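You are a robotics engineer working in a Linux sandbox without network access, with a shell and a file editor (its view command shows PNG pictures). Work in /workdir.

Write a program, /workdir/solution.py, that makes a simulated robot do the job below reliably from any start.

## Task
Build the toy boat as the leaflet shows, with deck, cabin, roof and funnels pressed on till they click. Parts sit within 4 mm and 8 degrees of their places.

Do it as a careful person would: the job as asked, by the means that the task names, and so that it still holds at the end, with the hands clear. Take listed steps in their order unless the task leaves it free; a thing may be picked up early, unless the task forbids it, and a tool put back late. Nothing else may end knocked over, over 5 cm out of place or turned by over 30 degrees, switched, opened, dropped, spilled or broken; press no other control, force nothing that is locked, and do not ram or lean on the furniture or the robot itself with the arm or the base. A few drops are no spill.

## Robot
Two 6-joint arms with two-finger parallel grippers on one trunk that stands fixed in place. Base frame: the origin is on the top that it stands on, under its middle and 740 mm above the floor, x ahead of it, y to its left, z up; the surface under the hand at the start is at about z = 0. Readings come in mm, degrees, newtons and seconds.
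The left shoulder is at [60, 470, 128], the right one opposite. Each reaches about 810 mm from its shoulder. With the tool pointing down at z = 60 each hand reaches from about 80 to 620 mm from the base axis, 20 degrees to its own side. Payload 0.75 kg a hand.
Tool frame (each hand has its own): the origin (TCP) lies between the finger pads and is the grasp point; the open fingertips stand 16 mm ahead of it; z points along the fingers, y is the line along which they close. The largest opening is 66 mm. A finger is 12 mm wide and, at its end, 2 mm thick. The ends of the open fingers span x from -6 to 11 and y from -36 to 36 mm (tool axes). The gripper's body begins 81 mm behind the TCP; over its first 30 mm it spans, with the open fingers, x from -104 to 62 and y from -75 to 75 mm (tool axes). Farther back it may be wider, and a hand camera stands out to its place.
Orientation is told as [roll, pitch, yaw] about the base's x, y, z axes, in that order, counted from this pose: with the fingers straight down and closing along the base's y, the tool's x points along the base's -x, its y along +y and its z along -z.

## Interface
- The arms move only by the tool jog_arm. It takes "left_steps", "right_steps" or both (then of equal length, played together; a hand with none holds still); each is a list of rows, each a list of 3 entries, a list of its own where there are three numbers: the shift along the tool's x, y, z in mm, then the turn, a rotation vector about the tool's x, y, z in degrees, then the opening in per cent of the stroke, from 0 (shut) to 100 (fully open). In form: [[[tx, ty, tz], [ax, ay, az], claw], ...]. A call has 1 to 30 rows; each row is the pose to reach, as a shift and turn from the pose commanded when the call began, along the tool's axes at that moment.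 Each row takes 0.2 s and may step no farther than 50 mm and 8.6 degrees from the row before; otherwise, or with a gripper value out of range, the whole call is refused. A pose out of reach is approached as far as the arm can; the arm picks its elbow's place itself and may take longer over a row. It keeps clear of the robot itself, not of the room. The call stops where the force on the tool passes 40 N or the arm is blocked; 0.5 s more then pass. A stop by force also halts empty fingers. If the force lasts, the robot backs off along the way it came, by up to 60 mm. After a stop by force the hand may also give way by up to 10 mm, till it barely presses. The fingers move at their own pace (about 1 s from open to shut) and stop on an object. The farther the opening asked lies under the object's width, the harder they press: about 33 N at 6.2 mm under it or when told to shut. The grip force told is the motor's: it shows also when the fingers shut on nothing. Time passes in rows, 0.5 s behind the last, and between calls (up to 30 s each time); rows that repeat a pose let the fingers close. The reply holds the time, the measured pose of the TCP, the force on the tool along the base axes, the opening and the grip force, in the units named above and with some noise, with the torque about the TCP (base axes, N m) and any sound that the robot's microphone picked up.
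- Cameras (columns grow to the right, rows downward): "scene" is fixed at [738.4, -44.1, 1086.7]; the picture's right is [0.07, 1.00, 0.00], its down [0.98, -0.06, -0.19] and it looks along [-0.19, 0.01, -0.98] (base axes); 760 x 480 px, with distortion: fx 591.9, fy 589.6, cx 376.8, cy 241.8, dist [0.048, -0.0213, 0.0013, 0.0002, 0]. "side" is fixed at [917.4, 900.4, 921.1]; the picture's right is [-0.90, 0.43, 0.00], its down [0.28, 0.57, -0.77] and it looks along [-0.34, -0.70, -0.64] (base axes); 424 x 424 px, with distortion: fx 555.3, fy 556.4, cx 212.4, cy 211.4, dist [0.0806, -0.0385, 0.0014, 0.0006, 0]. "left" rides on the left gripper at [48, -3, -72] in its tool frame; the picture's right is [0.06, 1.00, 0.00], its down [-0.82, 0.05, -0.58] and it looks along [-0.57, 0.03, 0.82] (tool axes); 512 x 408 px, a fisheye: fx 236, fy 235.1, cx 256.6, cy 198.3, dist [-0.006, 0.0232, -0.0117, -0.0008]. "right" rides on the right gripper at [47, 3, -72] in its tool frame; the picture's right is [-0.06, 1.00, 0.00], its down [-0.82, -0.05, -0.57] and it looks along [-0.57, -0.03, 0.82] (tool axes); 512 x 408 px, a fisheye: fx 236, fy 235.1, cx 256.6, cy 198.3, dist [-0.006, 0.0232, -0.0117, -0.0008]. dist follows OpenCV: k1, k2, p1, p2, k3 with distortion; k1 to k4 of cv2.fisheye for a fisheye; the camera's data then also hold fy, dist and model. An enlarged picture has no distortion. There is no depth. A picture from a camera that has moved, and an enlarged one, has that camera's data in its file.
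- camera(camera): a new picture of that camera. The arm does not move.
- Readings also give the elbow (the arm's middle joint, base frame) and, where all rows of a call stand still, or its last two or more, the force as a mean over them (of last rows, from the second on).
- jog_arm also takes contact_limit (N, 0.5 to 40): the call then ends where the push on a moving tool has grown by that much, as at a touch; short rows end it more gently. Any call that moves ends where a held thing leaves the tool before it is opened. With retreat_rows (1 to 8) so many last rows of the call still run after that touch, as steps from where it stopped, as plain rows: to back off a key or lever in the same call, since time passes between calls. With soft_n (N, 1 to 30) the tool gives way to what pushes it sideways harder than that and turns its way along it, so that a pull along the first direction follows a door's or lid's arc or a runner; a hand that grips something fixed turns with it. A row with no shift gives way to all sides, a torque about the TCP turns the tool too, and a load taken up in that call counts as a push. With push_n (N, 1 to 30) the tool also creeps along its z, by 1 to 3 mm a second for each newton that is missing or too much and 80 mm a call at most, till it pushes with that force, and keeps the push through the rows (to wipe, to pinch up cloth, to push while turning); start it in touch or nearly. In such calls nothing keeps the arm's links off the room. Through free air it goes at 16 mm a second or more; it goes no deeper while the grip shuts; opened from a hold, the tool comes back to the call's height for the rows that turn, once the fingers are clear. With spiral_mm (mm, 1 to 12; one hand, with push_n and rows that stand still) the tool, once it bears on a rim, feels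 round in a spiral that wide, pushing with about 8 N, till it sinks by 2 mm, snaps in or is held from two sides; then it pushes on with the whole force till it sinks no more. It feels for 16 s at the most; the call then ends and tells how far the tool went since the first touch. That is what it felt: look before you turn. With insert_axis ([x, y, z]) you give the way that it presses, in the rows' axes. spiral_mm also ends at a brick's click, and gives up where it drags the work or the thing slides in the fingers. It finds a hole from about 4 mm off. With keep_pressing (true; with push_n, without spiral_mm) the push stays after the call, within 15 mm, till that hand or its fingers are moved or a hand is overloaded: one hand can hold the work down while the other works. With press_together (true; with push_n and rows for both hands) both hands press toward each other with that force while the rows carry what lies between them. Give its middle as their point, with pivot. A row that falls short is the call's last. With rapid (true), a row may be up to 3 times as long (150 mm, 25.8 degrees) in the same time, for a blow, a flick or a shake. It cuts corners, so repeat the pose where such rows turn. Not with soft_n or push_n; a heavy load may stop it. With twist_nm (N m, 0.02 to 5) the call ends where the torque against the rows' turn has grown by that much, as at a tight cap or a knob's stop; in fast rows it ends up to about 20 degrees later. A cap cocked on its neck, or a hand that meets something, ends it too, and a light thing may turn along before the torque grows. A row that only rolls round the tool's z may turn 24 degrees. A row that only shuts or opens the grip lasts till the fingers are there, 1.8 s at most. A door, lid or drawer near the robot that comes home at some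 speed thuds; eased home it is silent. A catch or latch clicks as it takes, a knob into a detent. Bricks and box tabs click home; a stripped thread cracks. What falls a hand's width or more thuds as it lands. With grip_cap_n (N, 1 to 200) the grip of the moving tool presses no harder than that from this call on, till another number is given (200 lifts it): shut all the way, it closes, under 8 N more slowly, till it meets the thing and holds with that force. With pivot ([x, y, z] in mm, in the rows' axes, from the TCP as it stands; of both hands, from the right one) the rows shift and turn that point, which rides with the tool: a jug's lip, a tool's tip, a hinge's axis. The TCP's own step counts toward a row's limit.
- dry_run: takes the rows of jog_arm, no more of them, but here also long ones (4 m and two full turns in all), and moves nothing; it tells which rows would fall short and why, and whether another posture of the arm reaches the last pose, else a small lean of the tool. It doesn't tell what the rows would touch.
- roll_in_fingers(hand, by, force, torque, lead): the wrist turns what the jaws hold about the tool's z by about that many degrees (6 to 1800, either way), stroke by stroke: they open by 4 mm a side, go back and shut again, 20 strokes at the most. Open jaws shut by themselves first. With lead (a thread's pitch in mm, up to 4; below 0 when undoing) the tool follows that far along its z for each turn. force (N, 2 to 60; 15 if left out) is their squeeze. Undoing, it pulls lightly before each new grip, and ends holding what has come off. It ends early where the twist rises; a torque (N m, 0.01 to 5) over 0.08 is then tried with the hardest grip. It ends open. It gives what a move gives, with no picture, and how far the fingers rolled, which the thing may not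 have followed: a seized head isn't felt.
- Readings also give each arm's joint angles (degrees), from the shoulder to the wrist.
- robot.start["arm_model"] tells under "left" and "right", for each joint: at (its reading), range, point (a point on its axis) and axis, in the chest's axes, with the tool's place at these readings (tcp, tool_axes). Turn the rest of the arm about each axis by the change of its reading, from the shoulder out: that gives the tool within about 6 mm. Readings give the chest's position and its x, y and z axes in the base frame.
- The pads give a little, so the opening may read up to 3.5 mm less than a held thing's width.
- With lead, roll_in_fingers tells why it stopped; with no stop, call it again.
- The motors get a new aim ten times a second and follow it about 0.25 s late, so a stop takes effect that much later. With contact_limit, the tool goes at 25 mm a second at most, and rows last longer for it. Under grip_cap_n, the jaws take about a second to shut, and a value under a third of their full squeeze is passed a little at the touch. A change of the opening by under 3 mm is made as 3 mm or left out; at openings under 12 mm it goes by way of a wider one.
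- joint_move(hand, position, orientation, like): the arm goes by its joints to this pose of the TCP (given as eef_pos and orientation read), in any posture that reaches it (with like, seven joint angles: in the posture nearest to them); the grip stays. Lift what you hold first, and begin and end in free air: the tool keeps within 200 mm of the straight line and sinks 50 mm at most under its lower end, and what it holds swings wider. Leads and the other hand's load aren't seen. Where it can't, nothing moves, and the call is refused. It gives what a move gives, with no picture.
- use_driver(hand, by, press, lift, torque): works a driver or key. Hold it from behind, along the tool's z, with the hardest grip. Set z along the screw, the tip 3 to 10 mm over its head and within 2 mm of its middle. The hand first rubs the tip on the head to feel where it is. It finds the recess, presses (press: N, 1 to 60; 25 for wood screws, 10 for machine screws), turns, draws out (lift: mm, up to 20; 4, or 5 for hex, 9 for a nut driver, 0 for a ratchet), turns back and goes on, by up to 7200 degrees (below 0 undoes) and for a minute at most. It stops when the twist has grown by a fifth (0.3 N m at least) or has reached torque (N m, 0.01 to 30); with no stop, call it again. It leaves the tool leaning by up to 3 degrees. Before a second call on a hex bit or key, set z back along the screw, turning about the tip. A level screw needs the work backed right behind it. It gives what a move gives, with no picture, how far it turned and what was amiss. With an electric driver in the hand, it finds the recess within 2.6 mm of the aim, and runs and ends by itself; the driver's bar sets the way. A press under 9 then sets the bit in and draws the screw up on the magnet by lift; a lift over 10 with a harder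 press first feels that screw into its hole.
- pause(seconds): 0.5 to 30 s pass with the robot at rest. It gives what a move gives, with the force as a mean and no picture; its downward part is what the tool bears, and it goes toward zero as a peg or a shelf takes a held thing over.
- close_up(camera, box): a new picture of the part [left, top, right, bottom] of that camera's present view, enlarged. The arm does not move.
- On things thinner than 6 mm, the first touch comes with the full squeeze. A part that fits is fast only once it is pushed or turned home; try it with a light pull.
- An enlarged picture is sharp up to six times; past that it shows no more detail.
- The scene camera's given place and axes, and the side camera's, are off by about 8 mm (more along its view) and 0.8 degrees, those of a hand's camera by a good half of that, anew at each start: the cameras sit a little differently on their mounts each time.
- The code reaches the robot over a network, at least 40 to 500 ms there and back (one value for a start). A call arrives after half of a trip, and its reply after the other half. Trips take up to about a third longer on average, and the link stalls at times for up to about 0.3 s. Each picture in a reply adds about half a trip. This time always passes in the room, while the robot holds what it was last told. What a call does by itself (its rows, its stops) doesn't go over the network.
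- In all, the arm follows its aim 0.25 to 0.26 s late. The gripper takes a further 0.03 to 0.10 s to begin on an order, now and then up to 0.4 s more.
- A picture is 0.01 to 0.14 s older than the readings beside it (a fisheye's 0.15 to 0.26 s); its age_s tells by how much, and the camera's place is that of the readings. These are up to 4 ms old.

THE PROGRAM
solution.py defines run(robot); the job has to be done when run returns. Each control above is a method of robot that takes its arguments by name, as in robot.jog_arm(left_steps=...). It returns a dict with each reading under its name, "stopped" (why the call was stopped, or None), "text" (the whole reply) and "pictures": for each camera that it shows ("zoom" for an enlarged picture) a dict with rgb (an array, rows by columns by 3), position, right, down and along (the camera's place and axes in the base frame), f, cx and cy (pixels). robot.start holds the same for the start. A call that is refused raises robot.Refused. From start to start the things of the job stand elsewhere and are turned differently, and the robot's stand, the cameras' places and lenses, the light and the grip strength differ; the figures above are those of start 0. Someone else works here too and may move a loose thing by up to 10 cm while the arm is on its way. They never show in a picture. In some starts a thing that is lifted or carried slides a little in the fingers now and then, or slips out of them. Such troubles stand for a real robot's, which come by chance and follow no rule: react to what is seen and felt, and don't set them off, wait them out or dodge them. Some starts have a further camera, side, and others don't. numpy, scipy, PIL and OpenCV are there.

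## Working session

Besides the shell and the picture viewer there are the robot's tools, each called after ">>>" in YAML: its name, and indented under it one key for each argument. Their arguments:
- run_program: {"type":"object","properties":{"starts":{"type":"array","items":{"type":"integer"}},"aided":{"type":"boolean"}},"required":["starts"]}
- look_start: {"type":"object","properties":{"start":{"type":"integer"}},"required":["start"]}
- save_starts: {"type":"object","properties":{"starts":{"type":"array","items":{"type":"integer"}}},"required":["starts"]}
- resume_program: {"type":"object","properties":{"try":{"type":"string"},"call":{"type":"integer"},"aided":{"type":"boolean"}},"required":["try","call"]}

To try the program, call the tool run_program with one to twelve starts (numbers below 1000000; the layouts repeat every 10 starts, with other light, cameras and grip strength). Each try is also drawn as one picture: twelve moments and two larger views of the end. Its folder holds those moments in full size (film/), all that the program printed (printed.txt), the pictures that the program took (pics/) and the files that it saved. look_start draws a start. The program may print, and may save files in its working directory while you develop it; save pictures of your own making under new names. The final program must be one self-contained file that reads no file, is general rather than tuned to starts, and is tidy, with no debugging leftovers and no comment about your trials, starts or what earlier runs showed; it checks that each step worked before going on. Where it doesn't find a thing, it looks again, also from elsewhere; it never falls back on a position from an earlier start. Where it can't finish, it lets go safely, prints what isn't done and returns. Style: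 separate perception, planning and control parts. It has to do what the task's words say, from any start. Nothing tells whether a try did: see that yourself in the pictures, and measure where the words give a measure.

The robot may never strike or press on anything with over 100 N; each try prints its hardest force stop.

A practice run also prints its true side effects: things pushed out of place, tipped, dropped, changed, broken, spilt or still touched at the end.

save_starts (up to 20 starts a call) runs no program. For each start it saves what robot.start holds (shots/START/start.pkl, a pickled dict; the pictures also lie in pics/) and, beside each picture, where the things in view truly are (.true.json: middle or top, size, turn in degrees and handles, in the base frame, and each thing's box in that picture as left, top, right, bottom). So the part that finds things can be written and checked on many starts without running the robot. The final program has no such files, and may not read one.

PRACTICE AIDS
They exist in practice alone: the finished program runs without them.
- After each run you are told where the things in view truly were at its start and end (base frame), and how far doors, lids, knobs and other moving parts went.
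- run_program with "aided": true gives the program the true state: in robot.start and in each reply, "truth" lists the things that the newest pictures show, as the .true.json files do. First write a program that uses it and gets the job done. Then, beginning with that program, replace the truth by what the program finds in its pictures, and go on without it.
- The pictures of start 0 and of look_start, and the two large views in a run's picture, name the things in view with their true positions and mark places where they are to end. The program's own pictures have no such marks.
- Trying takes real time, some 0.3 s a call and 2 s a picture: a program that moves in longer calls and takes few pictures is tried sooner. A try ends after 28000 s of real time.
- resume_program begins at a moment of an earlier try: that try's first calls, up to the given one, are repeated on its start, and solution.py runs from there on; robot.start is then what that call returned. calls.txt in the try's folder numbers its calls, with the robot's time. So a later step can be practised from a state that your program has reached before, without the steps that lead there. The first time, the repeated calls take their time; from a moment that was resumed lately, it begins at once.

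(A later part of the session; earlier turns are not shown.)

View /tmp/m.png

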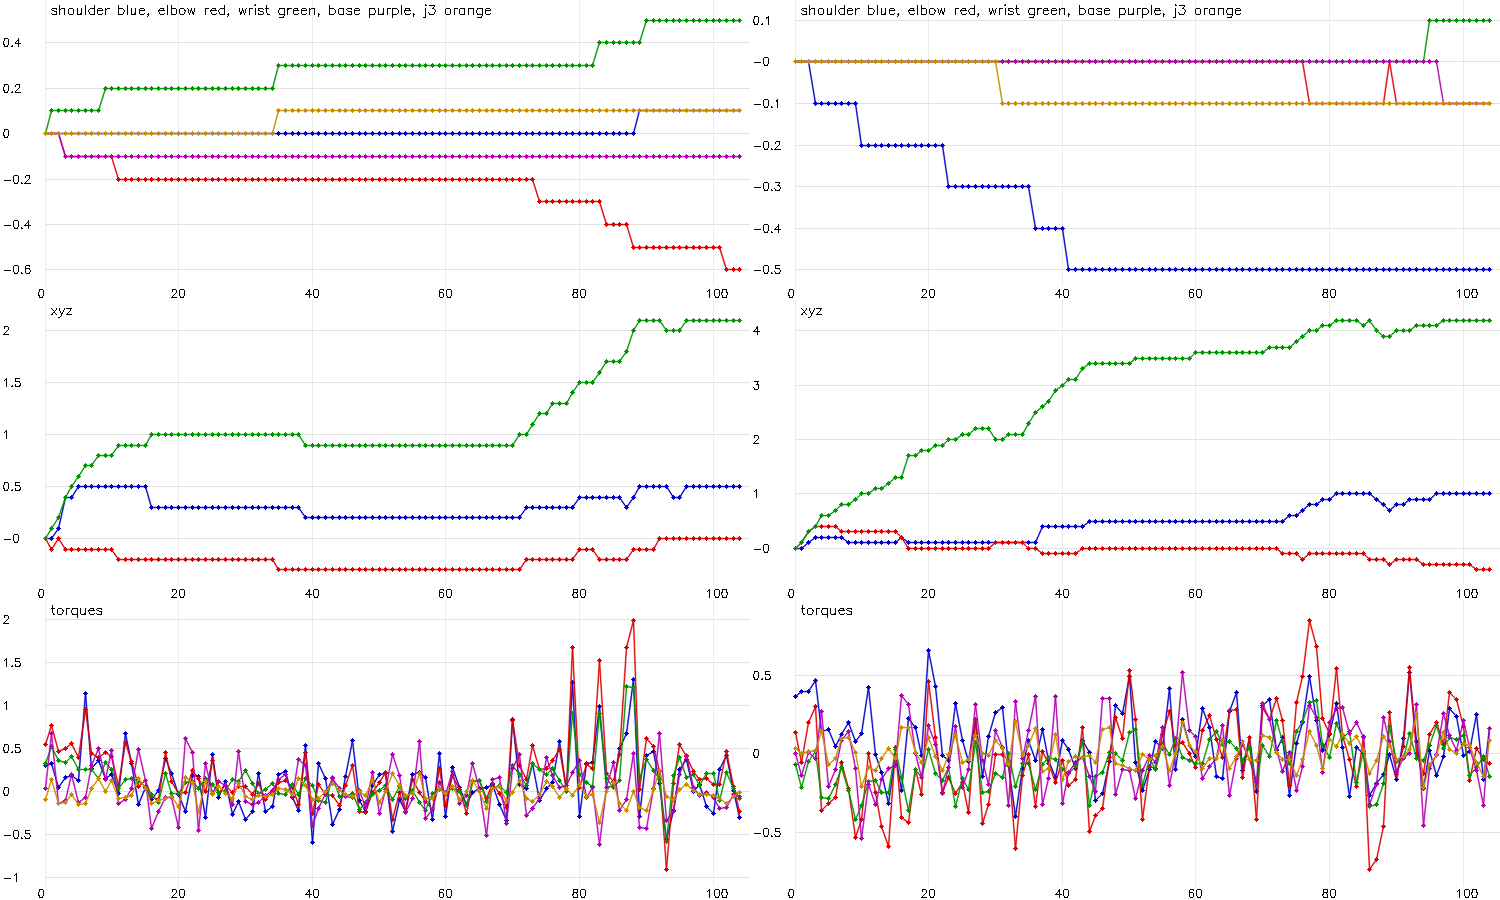

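```bash
cd /workdir && ls src dev && wc -l src/* && cat src/40_fit.py
```

```text
dev:
__pycache__
an1.py
an10.py
an11.py
an12.py
an2.py
an3.py
an4.py
an8.py
an9.py
armerr.py
armerr2.py
col1.py
core.py
cp.py
draw.py
e1.py
e2.py
e3.py
e4.py
e5.py
e6.py
e7.py
e8.py
e9.py
exp_base.py
f1.py
f2.py
fit1.py
harness.py
kin.py
leaf.py
leafshot.py
mk.py
mont.py
plot.py
q1.py
q2.py
q3.py
q4.py
q5.py
q6.py
rect.py
reg.py
s1.py
shrink.py
st.py
t_berth2.py
t_cand.py
t_fing.py
t_part.py
t_plan.py
t_relay.py
t_scan.py
t_survey.py
tr.py
tune.py
v1.py
x_joint.py

src:
10_geometry.py
20_shape.py
30_models.tpl
40_fit.py
50_world.py
52_kit.py
55_eyes.py
60_plan.py
70_arm.py
80_build.py
90_job.py
params.json
   100 src/10_geometry.py
   233 src/20_shape.py
   138 src/30_models.tpl
   302 src/40_fit.py
   151 src/50_world.py
   134 src/52_kit.py
   194 src/55_eyes.py
   236 src/60_plan.py
   189 src/70_arm.py
   135 src/80_build.py
   171 src/90_job.py
   132 src/params.json
  2115 total

# ======================================================================================
# Perception: finding a shape's pose in a picture
# ======================================================================================

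def ramp(value, low, high):
    return np.clip((value - low) / (high - low), 0, 1)


class View:
    """A picture with its camera's optics."""

    def __init__(self, picture, cast=(0.03, -0.13)):
        self.rgb = np.asarray(picture["rgb"])[..., :3].astype(np.float32)
        self.size = np.array(self.rgb.shape[1::-1])
        axes = np.array([picture["right"], picture["down"], picture["along"]], float).T
        self.told = pose(Rotation.from_matrix(axes).as_matrix(), picture["position"])
        self.focal = np.array([picture["f"], picture.get("fy") or picture["f"]], float)
        self.centre = np.array([picture["cx"], picture["cy"]], float)
        self.model = picture.get("model")
        self.dist = np.array(picture["dist"], float) if self.model else None
        self.cast = cast
        self.layers = {}

    def project(self, points):
        x, y, z = np.moveaxis(np.asarray(points), -1, 0)
        k = self.dist
        if self.model == "fisheye":
            radius = np.maximum(np.hypot(x, y), 1e-9)
            angle = np.arctan2(radius, z)
            a2 = angle * angle
            gain = angle * (1 + a2 * (k[0] + a2 * (k[1] + a2 * (k[2] + a2 * k[3])))) / radius
            u, v = x * gain, y * gain
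        else:
            u, v = x / np.maximum(z, 1e-3), y / np.maximum(z, 1e-3)
            if self.model:
                r2 = np.minimum(u * u + v * v, 2.0)
                gain = 1 + r2 * (k[0] + r2 * (k[1] + r2 * k[4]))
                u, v = (u * gain + 2 * k[2] * u * v + k[3] * (r2 + 2 * u * u),
                        v * gain + k[2] * (r2 + 2 * v * v) + 2 * k[3] * u * v)
        return np.stack([u, v], -1) * self.focal + self.centre

    def rays(self, pixels):
        """Unit directions in the camera's frame."""
        pixels = np.asarray(pixels, float)
        plane = (pixels - self.centre) / self.focal
        for _ in range(6):
            if self.model == "fisheye":
                angle = np.maximum(np.linalg.norm(plane, axis=-1, keepdims=True), 1e-9)
                rays = np.concatenate([plane * np.sin(angle) / angle, np.cos(angle)], -1)
            else:
                rays = unit(np.concatenate([plane, np.ones_like(plane[..., :1])], -1))
            plane = plane + (pixels - self.project(rays)) / self.focal
        return rays

    def shows(self, points, margin=4):
        pixels = self.project(points)
        return ((pixels > margin) & (pixels < self.size - 1 - margin)).all(-1) & (unit(points)[..., 2] > 0.5)

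    def layer(self, name, make):
        if name not in self.layers:
            self.layers[name] = make()
        return self.layers[name]

    def tones(self):
        """Brightness and two colour differences, scaled so that faint edges weigh alike."""
        def make():
            r, g, b = np.moveaxis(self.rgb, -1, 0)
            tones = np.dstack([(r + g + b) / 3, 1.2 * (r - g), 1.2 * ((r + g) / 2 - b)])
            return cv2.GaussianBlur(tones, (0, 0), 0.7)
        return self.layer("tones", make)

    def chroma(self):
        """Log brightness, and log red and blue over green as they differ from the table top's."""
        def make():
            r, g, b = np.moveaxis(np.log(cv2.GaussianBlur(self.rgb, (0, 0), 0.8) + 4), -1, 0)
            return np.maximum(np.maximum(r, g), b), r - g - self.cast[0], b - g - self.cast[1]
        return self.layer("chroma", make)

    def likeness(self, paint):
        """How much each pixel looks like that paint, 0 to 1."""
        def make():
            light, red, blue = self.chroma()
            dark = np.percentile(light[::4, ::4], 80) - light
            if paint == BLUE:
                return ramp(blue - red, 0.15, 0.45) * ramp(blue, 0.08, 0.2) * ramp(red, 0.03, -0.05)
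            if paint == YELLOW:
                return ramp(-blue, 0.22, 0.5) * ramp(red, -0.1, 0.0) * ramp(red, 0.55, 0.4)
            if paint == RED:
                return ramp(red, 0.25, 0.6) * ramp(blue / np.maximum(red, 0.1), -0.55, -0.35)
            if paint == ORANGE:
                return ramp(red, 0.25, 0.55) * ramp(blue / np.maximum(red, 0.1), -0.25, -0.5)
            if paint == GREEN:
                return ramp(-red, 0.12, 0.35) * ramp(blue, 0.05, -0.1)
            if paint == BLACK:
                return ramp(dark, 0.25, 1.0) * ramp(np.hypot(red, blue), 0.5, 0.35)
            if paint == NAVY:
                return ramp(dark, 0.3, 0.8) * ramp(blue, 0.15, 0.35) * ramp(red, -0.6, -0.4)
            if paint == WHITE:
                return ramp(blue, -0.07, 0.01) * ramp(np.hypot(red, blue), 0.3, 0.18) * ramp(dark, 0.9, 0.5)
            if paint == GREY:
                return ramp(blue, -0.04, 0.08) * ramp(np.hypot(red, blue), 0.42, 0.3) * ramp(dark, 1.4, 1.0)
            return np.zeros_like(light)
        return self.layer(paint, lambda: make().astype(np.float32))


def sample(image, pixels):
    pixels = np.asarray(pixels, np.float32)
    return cv2.remap(image, pixels[..., 0], pixels[..., 1], cv2.INTER_LINEAR, borderMode=cv2.BORDER_REPLICATE)


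class Sighting:
    """A fitted pose in the camera's frame, what the picture tells about it, and how well it fits."""

    def __init__(self, frame, information=np.zeros((6, 6)), match=0.0, colour=0.0, share=0.0):
        self.frame, self.information, self.match, self.colour, self.share = frame, information, match, colour, share


def edge_candidates(view, outline, frame, reach):
    """The likeliest picture edges across each outline point: offsets in pixels and strengths."""
    pixels, normal, tangent, scale = outline.in_picture(view, frame)
    steps = np.arange(-reach - 2, reach + 3)
    lines = pixels[:, None] + steps[:, None] * normal[:, None]
    tones = sum(sample(view.tones(), lines + k * tangent[:, None]) for k in (-3, -1.5, 0, 1.5, 3)) / 5
    slope = np.linalg.norm(tones[:, 2:] - tones[:, :-2], axis=2) / 2
    before, here, after = slope[:, :-2], slope[:, 1:-1], slope[:, 2:]
    offsets = steps[2:-2] + np.clip((after - before) / np.maximum(2 * (2 * here - before - after), 1e-6), -0.5, 0.5)
    faint = 0.8 + 0.012 * tones[:, 2:-2, 0]
    strength = (here >= before) * (here > after) * ramp(here / faint, 0.5, 1.5) * (here / (here + 4 * faint))
    colour = np.zeros(len(pixels))
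    for paint in set(outline.paint[outline.border]) - {PLAIN}:
        rows = outline.border & (outline.paint == paint)
        inner, outer = (sample(view.likeness(paint), lines[rows, 2:-2] + k * normal[rows, None]) for k in (-3, 3))
        trust = 0.5 if paint in NEUTRAL else 0.85
        strength[rows] *= 1.5 * np.clip(1 - trust + trust * (inner - outer), 0.05, 1)
        colour[rows] = (inner - outer)[:, reach]
    best = np.argsort(-strength, axis=1)[:, :4]
    return np.take_along_axis(offsets, best, 1), np.take_along_axis(strength, best, 1), scale, colour


def refine(view, shape, frame, expected, doubt, screens=None, reaches=(7, 4, 3)):
    """Fit the outline to the picture's edges, held by an expected pose and its covariance."""
    belief = np.linalg.inv(doubt)
    for reach in reaches:
        outline = Outline(view, shape, frame, screens)
        if len(outline.points) < 12:
            return Sighting(frame)
        offsets, strength, scale, colour = edge_candidates(view, outline, frame, reach)
        slopes = np.c_[outline.normals, np.cross(outline.points, outline.normals)] * scale[:, None]
        softness = (outline.blur * scale) ** 2
        strayed, step = twist_between(expected, frame), np.zeros(6)
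        for width in np.geomspace(reach / 2, max(reach / 5, 0.8), 6):
            misses = offsets - (slopes @ step)[:, None]
            odds = strength * np.exp(-misses ** 2 / (2 * (width ** 2 + softness))[:, None])
            odds /= odds.sum(1, keepdims=True) + 0.06
            trust = outline.weight / (2 * width ** 2 + 4 * softness + (0.25 * scale) ** 2)
            information = slopes.T @ (slopes * (trust * odds.sum(1))[:, None])
            pull = slopes.T @ (trust * (odds * offsets).sum(1))
            step = np.linalg.solve(information + belief, pull - belief @ strayed)
        frame = twisted(frame, step)
    tinted = outline.weight * (outline.border & (outline.paint != PLAIN))
    sighting = Sighting(frame, information, np.average(odds.sum(1), weights=outline.weight + 1e-9),
                        np.average(colour, weights=tinted + 1e-9), outline.weight.sum() / outline.whole)
    sighting.detail = outline, slopes, trust * odds.sum(1), (odds * misses).sum(1) / (odds.sum(1) + 1e-9)
    return sighting


def evidence(view, paints, grain):
    """Coarse maps for the search, `grain` pixels a cell: edges by direction, and paints."""
    def shrunk(image):
        return cv2.resize(image, None, fx=1 / grain, fy=1 / grain, interpolation=cv2.INTER_AREA)

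    def edges():
        fine = max(1, grain // 2)
        tones = cv2.resize(view.tones(), None, fx=1 / fine, fy=1 / fine, interpolation=cv2.INTER_AREA)
        du, dv = cv2.Sobel(tones, -1, 1, 0) / 8, cv2.Sobel(tones, -1, 0, 1) / 8
        uu, uv, vv = (du * du).sum(2), (du * dv).sum(2), (dv * dv).sum(2)
        total = uu + vv + 1e-6
        strength = total / (total + (2 + 0.035 * tones[..., 0]) ** 2)
        maps = []
        for angle in np.arange(8) * np.pi / 8:
            c, s = np.cos(angle), np.sin(angle)
            aligned = strength * np.clip((c * c * uu + 2 * c * s * uv + s * s * vv) / total, 0, 1) ** 4
            aligned = cv2.dilate(aligned.astype(np.float32), np.ones((2 + (grain > 1),) * 2))
            maps.append(cv2.resize(aligned, shrunk(view.rgb[..., 0]).shape[::-1], interpolation=cv2.INTER_AREA))
        return np.array([cv2.GaussianBlur(m, (0, 0), 0.7) for m in maps])

    tints = {p: view.layer((p, grain), lambda: cv2.GaussianBlur(shrunk(view.likeness(p)), (0, 0), 0.7)) for p in paints}
    return view.layer(("edges", grain), edges), tints


class Template:
    """A few points of an outline, to judge quickly how well each of many poses suits a picture."""

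    def __init__(self, view, outline, frame, count):
        self.view, self.random = view, np.random.default_rng(len(outline.points))
        marks = np.cumsum(outline.weight) / outline.weight.sum()
        chosen = np.searchsorted(marks, (np.arange(count) + 0.5) / count)
        self.pixels, self.across, _, self.scale = (values[chosen] for values in outline.in_picture(view, frame))
        self.points, self.normals = outline.points[chosen], outline.normals[chosen]
        self.paint = np.where(outline.border, outline.paint, PLAIN)[chosen]
        self.bins = np.round(np.arctan2(self.across[:, 1], self.across[:, 0]) * 8 / np.pi).astype(int) % 8

    def scores(self, placed, grain, neutral=1.5):
        """One score for each copy of the points, placed in the camera's frame.

        `neutral` is the weight of paints that light and shade can mimic.
        """
        edges, tints = evidence(self.view, set(self.paint) - {PLAIN}, grain)
        cells = (self.view.project(placed) + 0.5) / grain
        limit = np.array(edges.shape[:0:-1]) - 1
        whole = np.clip(cells, 0, limit).astype(int)
        total = edges[self.bins, whole[..., 1], whole[..., 0]].sum(1)
        for tint, image in tints.items():
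            rows = self.paint == tint
            inner, outer = (np.clip(cells[:, rows] + k * self.across[rows], 0, limit).astype(int) for k in (-1.5, 1.5))
            contrast = image[inner[..., 1], inner[..., 0]] - image[outer[..., 1], outer[..., 0]]
            total += (neutral if tint in NEUTRAL else 1.5) * contrast.sum(1)
        return total / len(self.points)


def search(view, shape, expected, doubt, screens=None, keep=3):
    """The poses within the doubt whose outlines suit the picture best, from coarse to fine."""
    outline = Outline(view, shape, expected, screens, gap=2.0)
    if len(outline.points) < 12:
        return []
    template = Template(view, outline, expected, 140)
    points, normals, random = template.points, template.normals, template.random
    root = np.linalg.cholesky(doubt)
    slopes = np.c_[normals, np.cross(points, normals)] * template.scale[:, None] @ root
    sways, modes = np.linalg.eigh(slopes.T @ slopes / len(points))
    sways, root = np.sqrt(np.maximum(sways, 1e-9)), root @ modes
    extent = np.sqrt(np.linalg.eigvalsh(np.cov(template.pixels.T))[0])

    def scores(draws, grain):
        twists = draws @ root.T
        moved = points @ Rotation.from_rotvec(twists[:, 3:]).as_matrix().transpose(0, 2, 1) + twists[:, None, :3]
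        return template.scores(carry(expected, moved), grain, 0.5) - 0.004 * (draws ** 2).sum(1)

    grain = int(2 ** np.clip(np.round(np.log2(min(sways[-1] / 2, extent / 3))), 1, 4))
    draws = 1.3 * random.standard_normal((2500, 6))
    while True:
        for _ in range(2):
            order = np.argsort(-scores(draws, grain))[:400]
            leaders = []
            while len(order) and len(leaders) < 12:
                leaders.append(draws[order[0]])
                order = order[np.linalg.norm((draws[order] - leaders[-1]) * sways, axis=1) > 1.2 * grain]
            stride = np.minimum(0.7 * grain / sways, 0.6)
            draws = np.vstack([leaders, np.repeat(leaders, 60, axis=0) + stride * random.standard_normal((60 * len(leaders), 6))])
        if grain <= 2:
            return [twisted(expected, root @ leader) for leader in leaders[:keep]]
        grain //= 2


def scan(view, eye, shape, rests, area, ground):
    """The likeliest poses of a shape that lies somewhere in an area, each with its score and doubt.

    The rests are its poses on a floor at the origin, up to 15 degrees apart; `eye` is the camera's
    pose, and `ground` tells the floor's height at places.
    """
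    radius = max(np.linalg.norm(carry(rest, shape.cloud())[:, :2], axis=1).max() for rest in rests)
    pitch, to_camera = np.clip(radius / 6, 2.5, 8), inverse(eye)
    count = int(7 * DEG * radius / pitch) + 1
    sways = (np.arange(count) - (count - 1) / 2) * 15 * DEG / count
    spots = np.mgrid[area[0]:area[1]:pitch, area[2]:area[3]:pitch, 0:1].reshape(3, -1).T
    spots[:, 2] = ground(spots)
    spots = spots[view.shows(carry(to_camera, spots), 10)]
    cells = np.floor((spots[:, :2] - area[::2]) / (0.33 * eye[2, 3])) @ (1, 100)
    found = []
    for cell in np.unique(cells):
        places = spots[cells == cell]
        middle, offsets = shift(*places.mean(0)), (places @ eye[:3, :3]).astype(np.float32)
        grain = max(2, round(pitch * view.focal[0] / np.linalg.norm(middle[:3, 3] - eye[:3, 3])))
        for rest in rests:
            frame = to_camera @ middle @ rest
            template = Template(view, Outline(view, shape, frame, gap=2.0, clipped=False), frame, 64)
            for swayed in (upright((0, 0, 0), sway) @ rest for sway in sways):
                points = carry(to_camera @ swayed, template.points).astype(np.float32)
                scores = template.scores(points + offsets[:, None], grain)
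                for _ in range(3):
                    best = scores.argmax()
                    found.append((scores[best], shift(*places[best]) @ swayed))
                    scores[np.linalg.norm(places - places[best], axis=1) < radius] = -np.inf
    found.sort(key=lambda entry: -entry[0])
    leaders = []
    for score, frame in found:
        if len(leaders) == 12 or score < 0.45 * found[0][0]:
            break
        steps = [twist_between(other, frame) for _, other, _ in leaders]
        if all(np.linalg.norm(step[:3]) > 0.6 * radius or np.linalg.norm(step[3:]) > 35 * DEG for step in steps):
            leaders.append((score, frame, resting_spread(frame, pitch, 6, 2.5, 1)))
    return leaders


def locate(view, shape, expected, doubt, screens=None):
    """The best fit of the shape near an expected pose in the camera's frame."""
    starts = search(view, shape, expected, doubt, screens)
    sightings = [refine(view, shape, start, expected, doubt, screens, (6, 4)) for start in starts + [expected]]
    best = max(sightings, key=lambda s: s.match + 0.5 * s.colour - 0.004 * oddness(twist_between(expected, s.frame), doubt))
    return refine(view, shape, best.frame, expected, doubt, screens, (4, 3))
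```

```bash
cd /workdir && cat src/50_world.py src/52_kit.py src/55_eyes.py
```

```text
# ======================================================================================
# Perception: one filter over the poses of the parts, the hands and the cameras
# ======================================================================================

STRAIGHTEST = 12 * DEG


class Body:
    """Something whose pose is estimated relative to a parent, or to the base if it has none."""

    def __init__(self, name):
        self.name, self.parent, self.local, self.slot = name, None, np.eye(4), None

    @property
    def pose(self):
        return self.local if self.parent is None else self.parent.pose @ self.local

    def own_slope(self):
        return np.eye(6)

    def nudge(self, change):
        self.local = twisted(self.local, change)

    def rides_on(self, other):
        return self is other or (self.parent is not None and self.parent.rides_on(other))


class Linkage(Body):
    """An arm's joints.  Its estimated state is how far each joint truly is from its reading."""

    TURNING = [0, 1, 3, 4, 5, 6]

    def __init__(self, name, model, chest):
        super().__init__(name)
        self.home = np.radians(model["at"])[self.TURNING]
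        self.limits = np.radians(model["range"])[self.TURNING]
        self.points = carry(chest, model["point"])[self.TURNING]
        self.axes = unit(np.array(model["axis"])[self.TURNING] @ chest[:3, :3].T)
        self.tool = chest @ pose(Rotation.from_matrix(np.array(model["tool_axes"]).T).as_matrix(), model["tcp"])
        self.shoulder, elbow, wrist = self.points[[1, 2, 4]]
        self.lengths = np.linalg.norm([elbow - self.shoulder, wrist - elbow, self.tool[:3, 3] - wrist], axis=1)
        self.joints, self.offsets, self.reading = self.home, np.zeros(6), self.tool

    def forward(self, joints):
        """The tool's pose, and its twist for a turn of each joint."""
        frame, axes, points = np.eye(4), np.zeros((6, 3)), np.zeros((6, 3))
        for k in range(6):
            axes[k], points[k] = frame[:3, :3] @ self.axes[k], carry(frame, self.points[k])
            rotation = turn(self.axes[k] * (joints[k] - self.home[k]))
            frame = frame @ pose(rotation, self.points[k] - rotation @ self.points[k])
        frame = frame @ self.tool
        return frame, np.c_[np.cross(axes, frame[:3, 3] - points) @ frame[:3, :3], axes @ frame[:3, :3]].T

    def solve(self, target, joints):
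        """The joints near those given that bring the model's tool as close to the target as they can."""
        weights = np.r_[1, 1, 1, 300, 300, 300]
        for _ in range(25):
            frame, slope = self.forward(joints)
            slope, miss = slope * weights[:, None], twist_between(frame, target) * weights
            step = np.linalg.solve(slope.T @ slope + 25 * np.eye(6), slope.T @ miss)
            if joints[2] + step[2] < STRAIGHTEST:
                step = np.linalg.solve(slope.T @ slope + np.diag([25, 25, 1e12, 25, 25, 25]), slope.T @ miss)
                step[2] = (STRAIGHTEST - joints[2]) / 2
            joints = joints + step * min(1, 0.3 / (np.abs(step).max() + 1e-12))
            if np.abs(step).max() < 1e-5:
                break
        return joints

    def moved(self, change):
        """What the tool's pose would read after that change of the joints."""
        return self.reading @ inverse(self.forward(self.joints)[0]) @ self.forward(self.joints + change)[0]

    def take(self, reading, joints):
        self.reading, self.joints = reading, self.solve(reading, joints)
        self.nudge(0)

    def own_slope(self):
        return self.slope

    def nudge(self, change):
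        self.offsets = self.offsets + change
        self.local, self.slope = self.moved(self.offsets), self.forward(self.joints + self.offsets)[1]


class World:
    """A Kalman filter whose state is a twist for each body."""

    def __init__(self):
        self.bodies, self.covariance = [], np.zeros((0, 0))

    def put(self, body, parent, local, doubt):
        """Start a body's estimate afresh."""
        if body.slot is None:
            body.slot = slice(len(self.covariance), len(self.covariance) + 6)
            self.bodies.append(body)
            self.covariance = np.pad(self.covariance, (0, 6))
        body.parent, body.local = parent, local
        self.covariance[body.slot] = self.covariance[:, body.slot] = 0
        self.loosen(body, doubt)
        return body

    def loosen(self, body, doubt):
        self.covariance[body.slot, body.slot] += doubt

    def fade(self, body, kept, doubt):
        """Let a body's offset from its parent drift back to nothing, give or take the doubt."""
        body.local = twisted(np.eye(4), kept * twist_between(np.eye(4), body.local))
        self.covariance[body.slot] *= kept
        self.covariance[:, body.slot] *= kept
        self.loosen(body, (1 - kept ** 2) * doubt)

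    def slope(self, body):
        slope = np.zeros((6, len(self.covariance)))
        if body is not None:
            if body.parent is not None:
                slope = twist_map(inverse(body.local)) @ self.slope(body.parent)
            slope[:, body.slot] += body.own_slope()
        return slope

    def relative(self, body, base=None):
        """A body's pose in the frame of another, that pose's slope over the state, and its doubt."""
        frame = body.pose if base is None else inverse(base.pose) @ body.pose
        slope = self.slope(body) - twist_map(inverse(frame)) @ self.slope(base)
        return frame, slope, slope @ self.covariance @ slope.T + spread(1e-3, 1e-4)

    def attach(self, body, parent):
        """From now on the body moves with that parent."""
        frame, slope, _ = self.relative(body, parent)
        change = np.eye(len(self.covariance))
        change[body.slot] = slope
        self.covariance = change @ self.covariance @ change.T
        body.parent, body.local = parent, frame

    def absorb(self, slope, doubt, information, pull):
        """Take in a measurement of a relative pose; `pull` is its information times its surprise."""
        belief = np.linalg.inv(doubt)
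        after = np.linalg.inv(belief + information)
        gain = self.covariance @ slope.T @ belief
        self.covariance -= gain @ (doubt - after) @ gain.T
        self.covariance = (self.covariance + self.covariance.T) / 2
        change = gain @ after @ pull
        for body in self.bodies:
            body.nudge(change[body.slot])

    def tell(self, body, base, frame, doubt):
        """Take in that a body is at a pose in the frame of `base`, give or take the doubt."""
        expected, slope, own = self.relative(body, base)
        information = np.linalg.inv(doubt)
        self.absorb(slope, own, information, information @ twist_between(expected, frame))


# ======================================================================================
# The kit, as the leaflet shows it
# ======================================================================================

DECK_Z, ROOF_Z, FUNNEL_Z = 36.6, 79.5, 89.8
ANY_WAY = np.arange(24) * 15 * DEG
CROSSWISE = np.array([0, np.pi])


class Thing(Body):
    """A body with a shape.  `period` is the turn after which it looks the same, 0 if it is round."""

    def __init__(self, name, shape, period):
        super().__init__(name)
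        self.shape, self.period, self.known, self.riders = shape, period, False, []
        self.foot = shape.skin[..., 2].min()

    def cloud(self):
        """Points on it and on what is fitted to it."""
        return np.vstack([self.shape.cloud()] + [carry(part.seat, part.shape.cloud()) for part in self.riders])

    def rests(self):
        """Its poses on a floor at the origin, a few degrees apart."""
        return [upright((0, 0, -self.foot), heading) for heading in ANY_WAY[ANY_WAY < max(self.period - 1e-6, 1e-6)]]

    def covers(self, places):
        """Which places lie within its outline as seen from above."""
        ring = cv2.convexHull(carry(self.pose, self.shape.cloud())[:, :2].astype(np.float32))[:, 0]
        outward = (np.roll(ring, -1, axis=0) - ring)[:, ::-1] * (1, -1)
        return (np.asarray(places)[..., :2] @ outward.T <= (ring * outward).sum(1)).all(-1)


class Part(Thing):
    """A part, its seat in the hull's frame, and how it is held and put on.

    pinches: points between the fingertips; width and headings: the fingers' gap and directions
    depth: how far it sinks from the first touch to its seat; clicks: whether it is pressed on
    turns: the turns about its upright axis with which it may sit on its seat
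    """

    def __init__(self, name, shape, support, seat, period, pinches, width, headings, depth, clicks=False):
        super().__init__(name, shape, period)
        self.support, self.seat = support, shift(seat[0], 0, seat[1])
        self.pinches, self.width, self.headings = np.array(pinches, float), width, headings
        self.turns = np.arange(0, 2 * np.pi - 1e-6, period) if period else ANY_WAY
        self.depth, self.clicks = depth, clicks
        self.seated, self.clicked, self.home = False, False, None

    def fills(self, opening):
        """Whether fingers that have shut to this opening can be holding it."""
        return max(0.5, self.width - 6) < opening < self.width + 2.5

    def target(self):
        """Where its seat is now."""
        return self.support.pose @ inverse(self.support.seat) @ self.seat

    def miss(self):
        """How far it is from its seat, as a twist."""
        return twist_between(self.target(), self.pose)


def make_kit():
    """The hull, and then the other parts in the order of the leaflet's steps."""
    half, whole, top = np.pi, 2 * np.pi, DECK_Z + DECK_TOP
    ballast, funnel = ballast_shape(), funnel_shape()
    hull = Part("hull", hull_shape(), None, (0, 0), whole, [(0, 33, 33), (0, -33, 33)], 4, CROSSWISE, 0)
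    weights = [Part(name, ballast, hull, (x, FLOOR_Z), half, [(0, 0, 15)], 16, CROSSWISE, 7)
               for name, x in zip(("aft weight", "fore weight"), POCKETS_X)]
    axle = Part("axle", axle_shape(), hull, (NOTCH_X, 29), half, [(0, 0, 0)], 12, CROSSWISE, 14)
    axle.seat = axle.seat @ upright((0, 0, 0), np.pi / 2)
    deck = Part("deck", deck_shape(), hull, (0, DECK_Z), whole, [(-10, 0, 16.5)], 29.5, CROSSWISE, 4, True)
    cabin = Part("cabin", cabin_shape(), deck, (CABIN_X, top), half, [(0, 0, 21)], 40, CROSSWISE, 13, True)
    roof = Part("roof", roof_shape(), cabin, (CABIN_X, ROOF_Z), half, [(0, 0, 6)], 50, CROSSWISE, 4.5, True)
    funnels = [Part(name, funnel, roof, (CABIN_X + x, FUNNEL_Z), 0, [(0, 0, 20)], 21, ANY_WAY, 11.5, True)
               for name, x in (("aft funnel", -PEG_X), ("fore funnel", PEG_X))]
    buoys = [Part(name, buoy_shape(paint), deck, (POST_X, top + z), 0, [(0, 0, 5.5)], 32.5, ANY_WAY, 27 - z)
             for name, paint, z in (("orange buoy", ORANGE, 0), ("white buoy", WHITE, 10))]
    captain = Part("captain", captain_shape(), deck, (CUP_X, top), 0, [(0, 0, 17)], 17.7, ANY_WAY, 8.5)
    captain.turns = np.zeros(1)
    mast = Part("mast", mast_shape(), deck, (SOCKET_X, top), 0, [(0, 0, 55)], 18.6, ANY_WAY, 15.5)
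    return [hull, *weights, axle, deck, cabin, roof, *funnels, *buoys, captain, mast]


class Table:
    """The trays and the parts."""

    def __init__(self):
        tray = tray_shape()
        tray.points = tray.cloud()[tray.cloud()[:, 2] > TRAY_RIM - 1]
        self.trays, self.parts = [Thing("tray", tray, np.pi) for _ in range(2)], make_kit()
        self.hull, self.deck = self.parts[0], self.named("deck")

    def named(self, name):
        return next(part for part in self.parts if part.name == name)

    def loose(self):
        """The hull and the parts that are not on it yet."""
        return [part for part in self.parts if not part.seated]

    def waiting(self):
        """The parts that are still to go on, in their order."""
        return self.loose()[1:]

    def mark(self, part, seated):
        """Note whether a part is on the boat, which is held by the topmost part that can bear it."""
        hull, part.seated = self.hull, seated
        hull.riders = [rider for rider in self.parts if rider.seated]
        if seated and part.clicks and part.period:
            hull.pinches, hull.width = carry(part.seat, part.pinches), part.width

    def standing(self, apart=None):
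        """The things whose places are known, but for one, with their poses."""
        return [(thing, thing.pose) for thing in self.trays + self.loose() if thing.known and thing is not apart]

    def ground(self, places):
        """The height of what a loose part would lie on at these places."""
        height = np.zeros(np.shape(places)[:-1])
        for thing, level in [(tray, TRAY_FLOOR) for tray in self.trays] + [(self.hull, FLOOR_Z)]:
            if thing.known:
                height[thing.covers(places)] = DECK_Z + DECK_TOP if thing is self.hull and self.deck.seated else level
        return height

    def taken(self, thing, place):
        """Whether something else stands at this place and leaves no room there for the thing."""
        floors = [self.hull] + [self.deck] * self.deck.seated
        rivals = self.trays if thing in self.trays else [part for part in self.parts if part not in floors]
        return any(rival.known and rival.pose[2, 3] < 120 and rival.covers(place) for rival in rivals)

    def square_heading(self, place):
        """The heading of a round part that stands as it was packed: square to its tray, face outward."""
        trays = [tray for tray in self.trays if tray.known and tray.covers(place)]
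        return heading_of(trays[0].pose) % np.pi if trays else np.pi / 2


# ======================================================================================
# Perception: taking pictures, and looking for things in them
# ======================================================================================

FIT_FLOOR = spread(0.12, 0.12)
WORK_AREA = np.array([322, 700, -500, 350])
FAIR, PLAIN_TO_SEE = 1.05, 1.55


def merit_of(sighting):
    """How sure it is that a sighting shows the thing, from its edges and its colour."""
    return sighting.match + sighting.colour if sighting.match > 0.64 and sighting.share > 0.35 else 0.0


class Camera(Body):
    """A fixed camera, or one that rides on an arm's hand."""

    def __init__(self, name, picture, world, arm=None):
        super().__init__(name)
        self.whole, self.arm = View(picture), arm
        if arm is None:
            world.put(self, None, self.whole.told, spread((8, 8, 14), 0.8))
        else:
            world.put(self, arm.hand, inverse(arm.linkage.reading) @ self.whole.told, spread(4, 0.45))
        self.whole.cast = self.table_colour()

    def table_colour(self):
        """Log red and blue over green of the bare table top between the trays."""
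        spots = carry(inverse(self.pose), np.mgrid[340:690:6, -190:60:6, 0:1].reshape(3, -1).T)
        pixels = self.whole.project(spots[self.whole.shows(spots)])
        if len(pixels) < 100:
            return self.whole.cast
        red, green, blue = np.log(sample(self.whole.rgb, pixels[None])[0] + 4).T
        lit = green > np.percentile(green, 85) - 0.25
        return np.median((red - green)[lit]), np.median((blue - green)[lit])

    def box_round(self, points):
        """A box of the whole picture that holds these points of the base frame."""
        pixels = self.whole.project(carry(inverse(self.pose), points))
        low, high = (np.clip(p, 0, self.whole.size) for p in (pixels.min(0), pixels.max(0)))
        aspect = self.whole.size / self.whole.size.max() if self.arm is None else np.ones(2)
        half = np.minimum(aspect * max(((high - low) / aspect).max() / 2, 45), self.whole.size / 2)
        middle = np.clip((low + high) / 2, half, self.whole.size - half)
        return np.round(np.r_[middle - half, middle + half]).astype(int).tolist()


class Eyes:
    """Takes pictures and feeds what they show to the filter."""

    def __init__(self, robot, world, arms, table):
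        self.robot, self.world, self.table = robot, world, table
        pictures = robot.start["pictures"]
        self.fixed = [Camera(name, pictures[name], world) for name in ("scene", "side") if name in pictures]
        for arm in arms:
            arm.camera = Camera(arm.side, pictures[arm.side], world, arm)

    def shoot(self, camera, points=None):
        """A picture, enlarged to these points of the base frame if they fill little of it."""
        box = None if points is None else camera.box_round(points)
        if box is None or box[2] - box[0] > 0.62 * camera.whole.size[0]:
            picture = self.robot.camera(camera=camera.name)["pictures"][camera.name]
        else:
            picture = self.robot.close_up(camera=camera.name, box=box)["pictures"]["zoom"]
        return View(picture, camera.whole.cast)

    def tiles(self, camera):
        """Pictures of the work area's two halves, with the areas that they cover."""
        x0, x1, y0, y1 = WORK_AREA
        areas = np.array([(x0, x1, y0, (y0 + y1) / 2 + 80), (x0, x1, (y0 + y1) / 2 - 80, y1)])
        return [(self.shoot(camera, [(x, y, z) for x in a[:2] for y in a[2:] for z in (0, 50)]), a) for a in areas]

    def surround(self, body, camera, points, margin=4.0):
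        """Base-frame points round these points of a body, as far out as its pose is in doubt."""
        doubt = self.world.relative(body, camera)[2]
        margin += 2.5 * np.sqrt(np.diag(doubt)[:3].max())
        return carry(body.pose, (np.asarray(points)[:, None] + margin * np.vstack([np.eye(3), -np.eye(3)])).reshape(-1, 3))

    def screens(self, camera, view, apart):
        """All that can hide something in this view, but for the parts set `apart`."""
        screens, frame = Shape(), inverse(camera.pose)
        for part in self.table.parts:
            if part.known and part not in apart and view.shows(carry(frame @ part.pose, part.shape.cloud()[::9]), -30).any():
                screens.add(part.shape, frame @ part.pose)
        if camera.arm:
            screens.add(finger_shape(camera.arm.width, 1.2), frame @ camera.arm.hand.pose)
        return screens

    def group(self, thing):
        """The parts that are looked for together with a thing, and their shape."""
        group, shape = [thing] + thing.riders, Shape()
        for part in group:
            shape.add(part.shape, inverse(thing.pose) @ part.pose)
        return group, shape

    def sight(self, camera, view, body, slack=1.0):
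        """Fit a body near where it is expected; the slack widens the search."""
        group, shape = self.group(body)
        expected, _, doubt = self.world.relative(body, camera)
        doubt = 3 * doubt + spread(0.5 * slack, 0.6 * slack)
        sighting = locate(view, shape, expected, doubt, self.screens(camera, view, group))
        sighting.pull = (np.linalg.inv(doubt) + sighting.information) @ twist_between(expected, sighting.frame)
        return sighting

    def believe(self, camera, body, sighting):
        """Take in a fit; if it is far from what was expected, it is the body that has moved."""
        damping = np.linalg.inv(np.eye(6) + sighting.information @ FIT_FLOOR)
        information, pull = damping @ sighting.information, damping @ sighting.pull
        _, slope, doubt = self.world.relative(body, camera)
        change = np.linalg.solve(np.linalg.inv(doubt) + information, pull)
        if oddness(change, doubt) > 25:
            self.world.loosen(body, 4 * np.outer(change, change))
            doubt = self.world.relative(body, camera)[2]
        self.world.absorb(slope, doubt, information, pull)

    def measure(self, camera, view, body):
        """Find a body in a view and take that in.  Returns whether it was there, None if it is hidden."""
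        sighting = self.sight(camera, view, body)
        if sighting.share < 0.025:
            return None
        if sighting.match < 0.66:
            wider = self.sight(camera, view, body, 8.0)
            sighting = wider if wider.match > sighting.match + 0.08 else sighting
        if sighting.match > 0.55:
            self.believe(camera, body, sighting)
        return sighting.match > 0.55

    def look_at(self, camera, part):
        """Measure a part in a new picture.  Returns whether it was there."""
        return self.measure(camera, self.shoot(camera, self.surround(part, camera, part.cloud()[::7])), part)

    def look_at_seat(self, camera, part, margin=14):
        """Measure a part and the boat round its seat in one picture.  Returns whether each was there."""
        cloud, hull = part.cloud()[::7], self.table.hull
        seat = carry(inverse(part.support.seat) @ part.seat, cloud)
        view = self.shoot(camera, np.vstack([self.surround(part, camera, cloud), self.surround(part.support, camera, seat, margin)]))
        seen = self.measure(camera, view, part)
        boat = [self.measure(camera, view, body) for body in dict.fromkeys((hull, part.support))]
        return bool(seen), any(boat) or False not in boat

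    def confirm(self, camera, tiles, thing):
        """Whether a thing still is about where it was, as far as these pictures tell."""
        view = min(tiles, key=lambda tile: abs(tile[1][2:].mean() - thing.pose[1, 3]))[0]
        sighting = self.sight(camera, view, thing, 3.0)
        return sighting.share < 0.35 or merit_of(sighting) > FAIR

    def seek(self, camera, tiles, thing):
        """Look for a thing all over these pictures.  Returns whether it was found."""
        table, eye = self.table, camera.pose
        thing.known, (group, shape) = False, self.group(thing)
        ground = (lambda places: 0.0) if thing in table.trays else table.ground
        options = [(*option, view) for view, area in tiles for option in
                   view.layer((thing.shape, len(group)), lambda: scan(view, eye, shape, thing.rests(), area, ground))]
        options = sorted((option for option in options if not table.taken(thing, option[1][:3, 3])), key=lambda o: -o[0])
        merit, best = FAIR, None
        for _, frame, doubt, view in options[:8]:
            sighting = locate(view, shape, inverse(eye) @ frame, doubt, self.screens(camera, view, group))
            if thing in table.trays:
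                sighting.colour = 0.7 * sighting.match
            if merit_of(sighting) > merit:
                merit, best = merit_of(sighting), (sighting, frame)
            if merit > PLAIN_TO_SEE:
                break
        if best:
            self.adopt(camera, thing, *best)
        return thing.known

    def adopt(self, camera, thing, sighting, rest):
        """Start a thing's estimate from a sighting of it that lies as in `rest`."""
        seen = camera.pose @ sighting.frame
        if not thing.period and lean_of(rest) < 10 * DEG:
            heading = heading_of(thing.pose) if thing.slot else self.table.square_heading(seen[:3, 3])
            spin = upright((0, 0, 0), heading - heading_of(seen))
            seen, rest, sighting.frame = seen @ spin, rest @ spin, sighting.frame @ spin
            sighting.information = twist_map(spin).T @ sighting.information @ twist_map(spin)
        frame = upright((0, 0, 0), heading_of(seen @ inverse(rest))) @ rest
        frame[:2, 3] = seen[:2, 3]
        self.world.put(thing, None, frame, resting_spread(frame, 40, 20))
        sighting.pull = sighting.information @ twist_between(inverse(camera.pose) @ frame, sighting.frame)
        self.believe(camera, thing, sighting)
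        thing.known = True

    def find_fingers(self, arm):
        """Learn where the hand's camera sits from where it sees the fingers."""
        camera, shape = arm.camera, finger_shape(arm.width)
        view = self.shoot(camera, self.surround(arm.hand, camera, [(3, y * arm.width / 2, z) for y in (1, -1) for z in (16, -15)]))
        expected, _, doubt = self.world.relative(arm.hand, camera)
        doubt = doubt + twist_map(camera.local) @ spread(0.5, 0.1) @ twist_map(camera.local).T
        sighting = locate(view, shape, expected, doubt)
        if sighting.match > 0.45:
            sighting.pull = (np.linalg.inv(doubt) + sighting.information) @ twist_between(expected, sighting.frame)
            self.believe(camera, arm.hand, sighting)
        return sighting.match > 0.45
```

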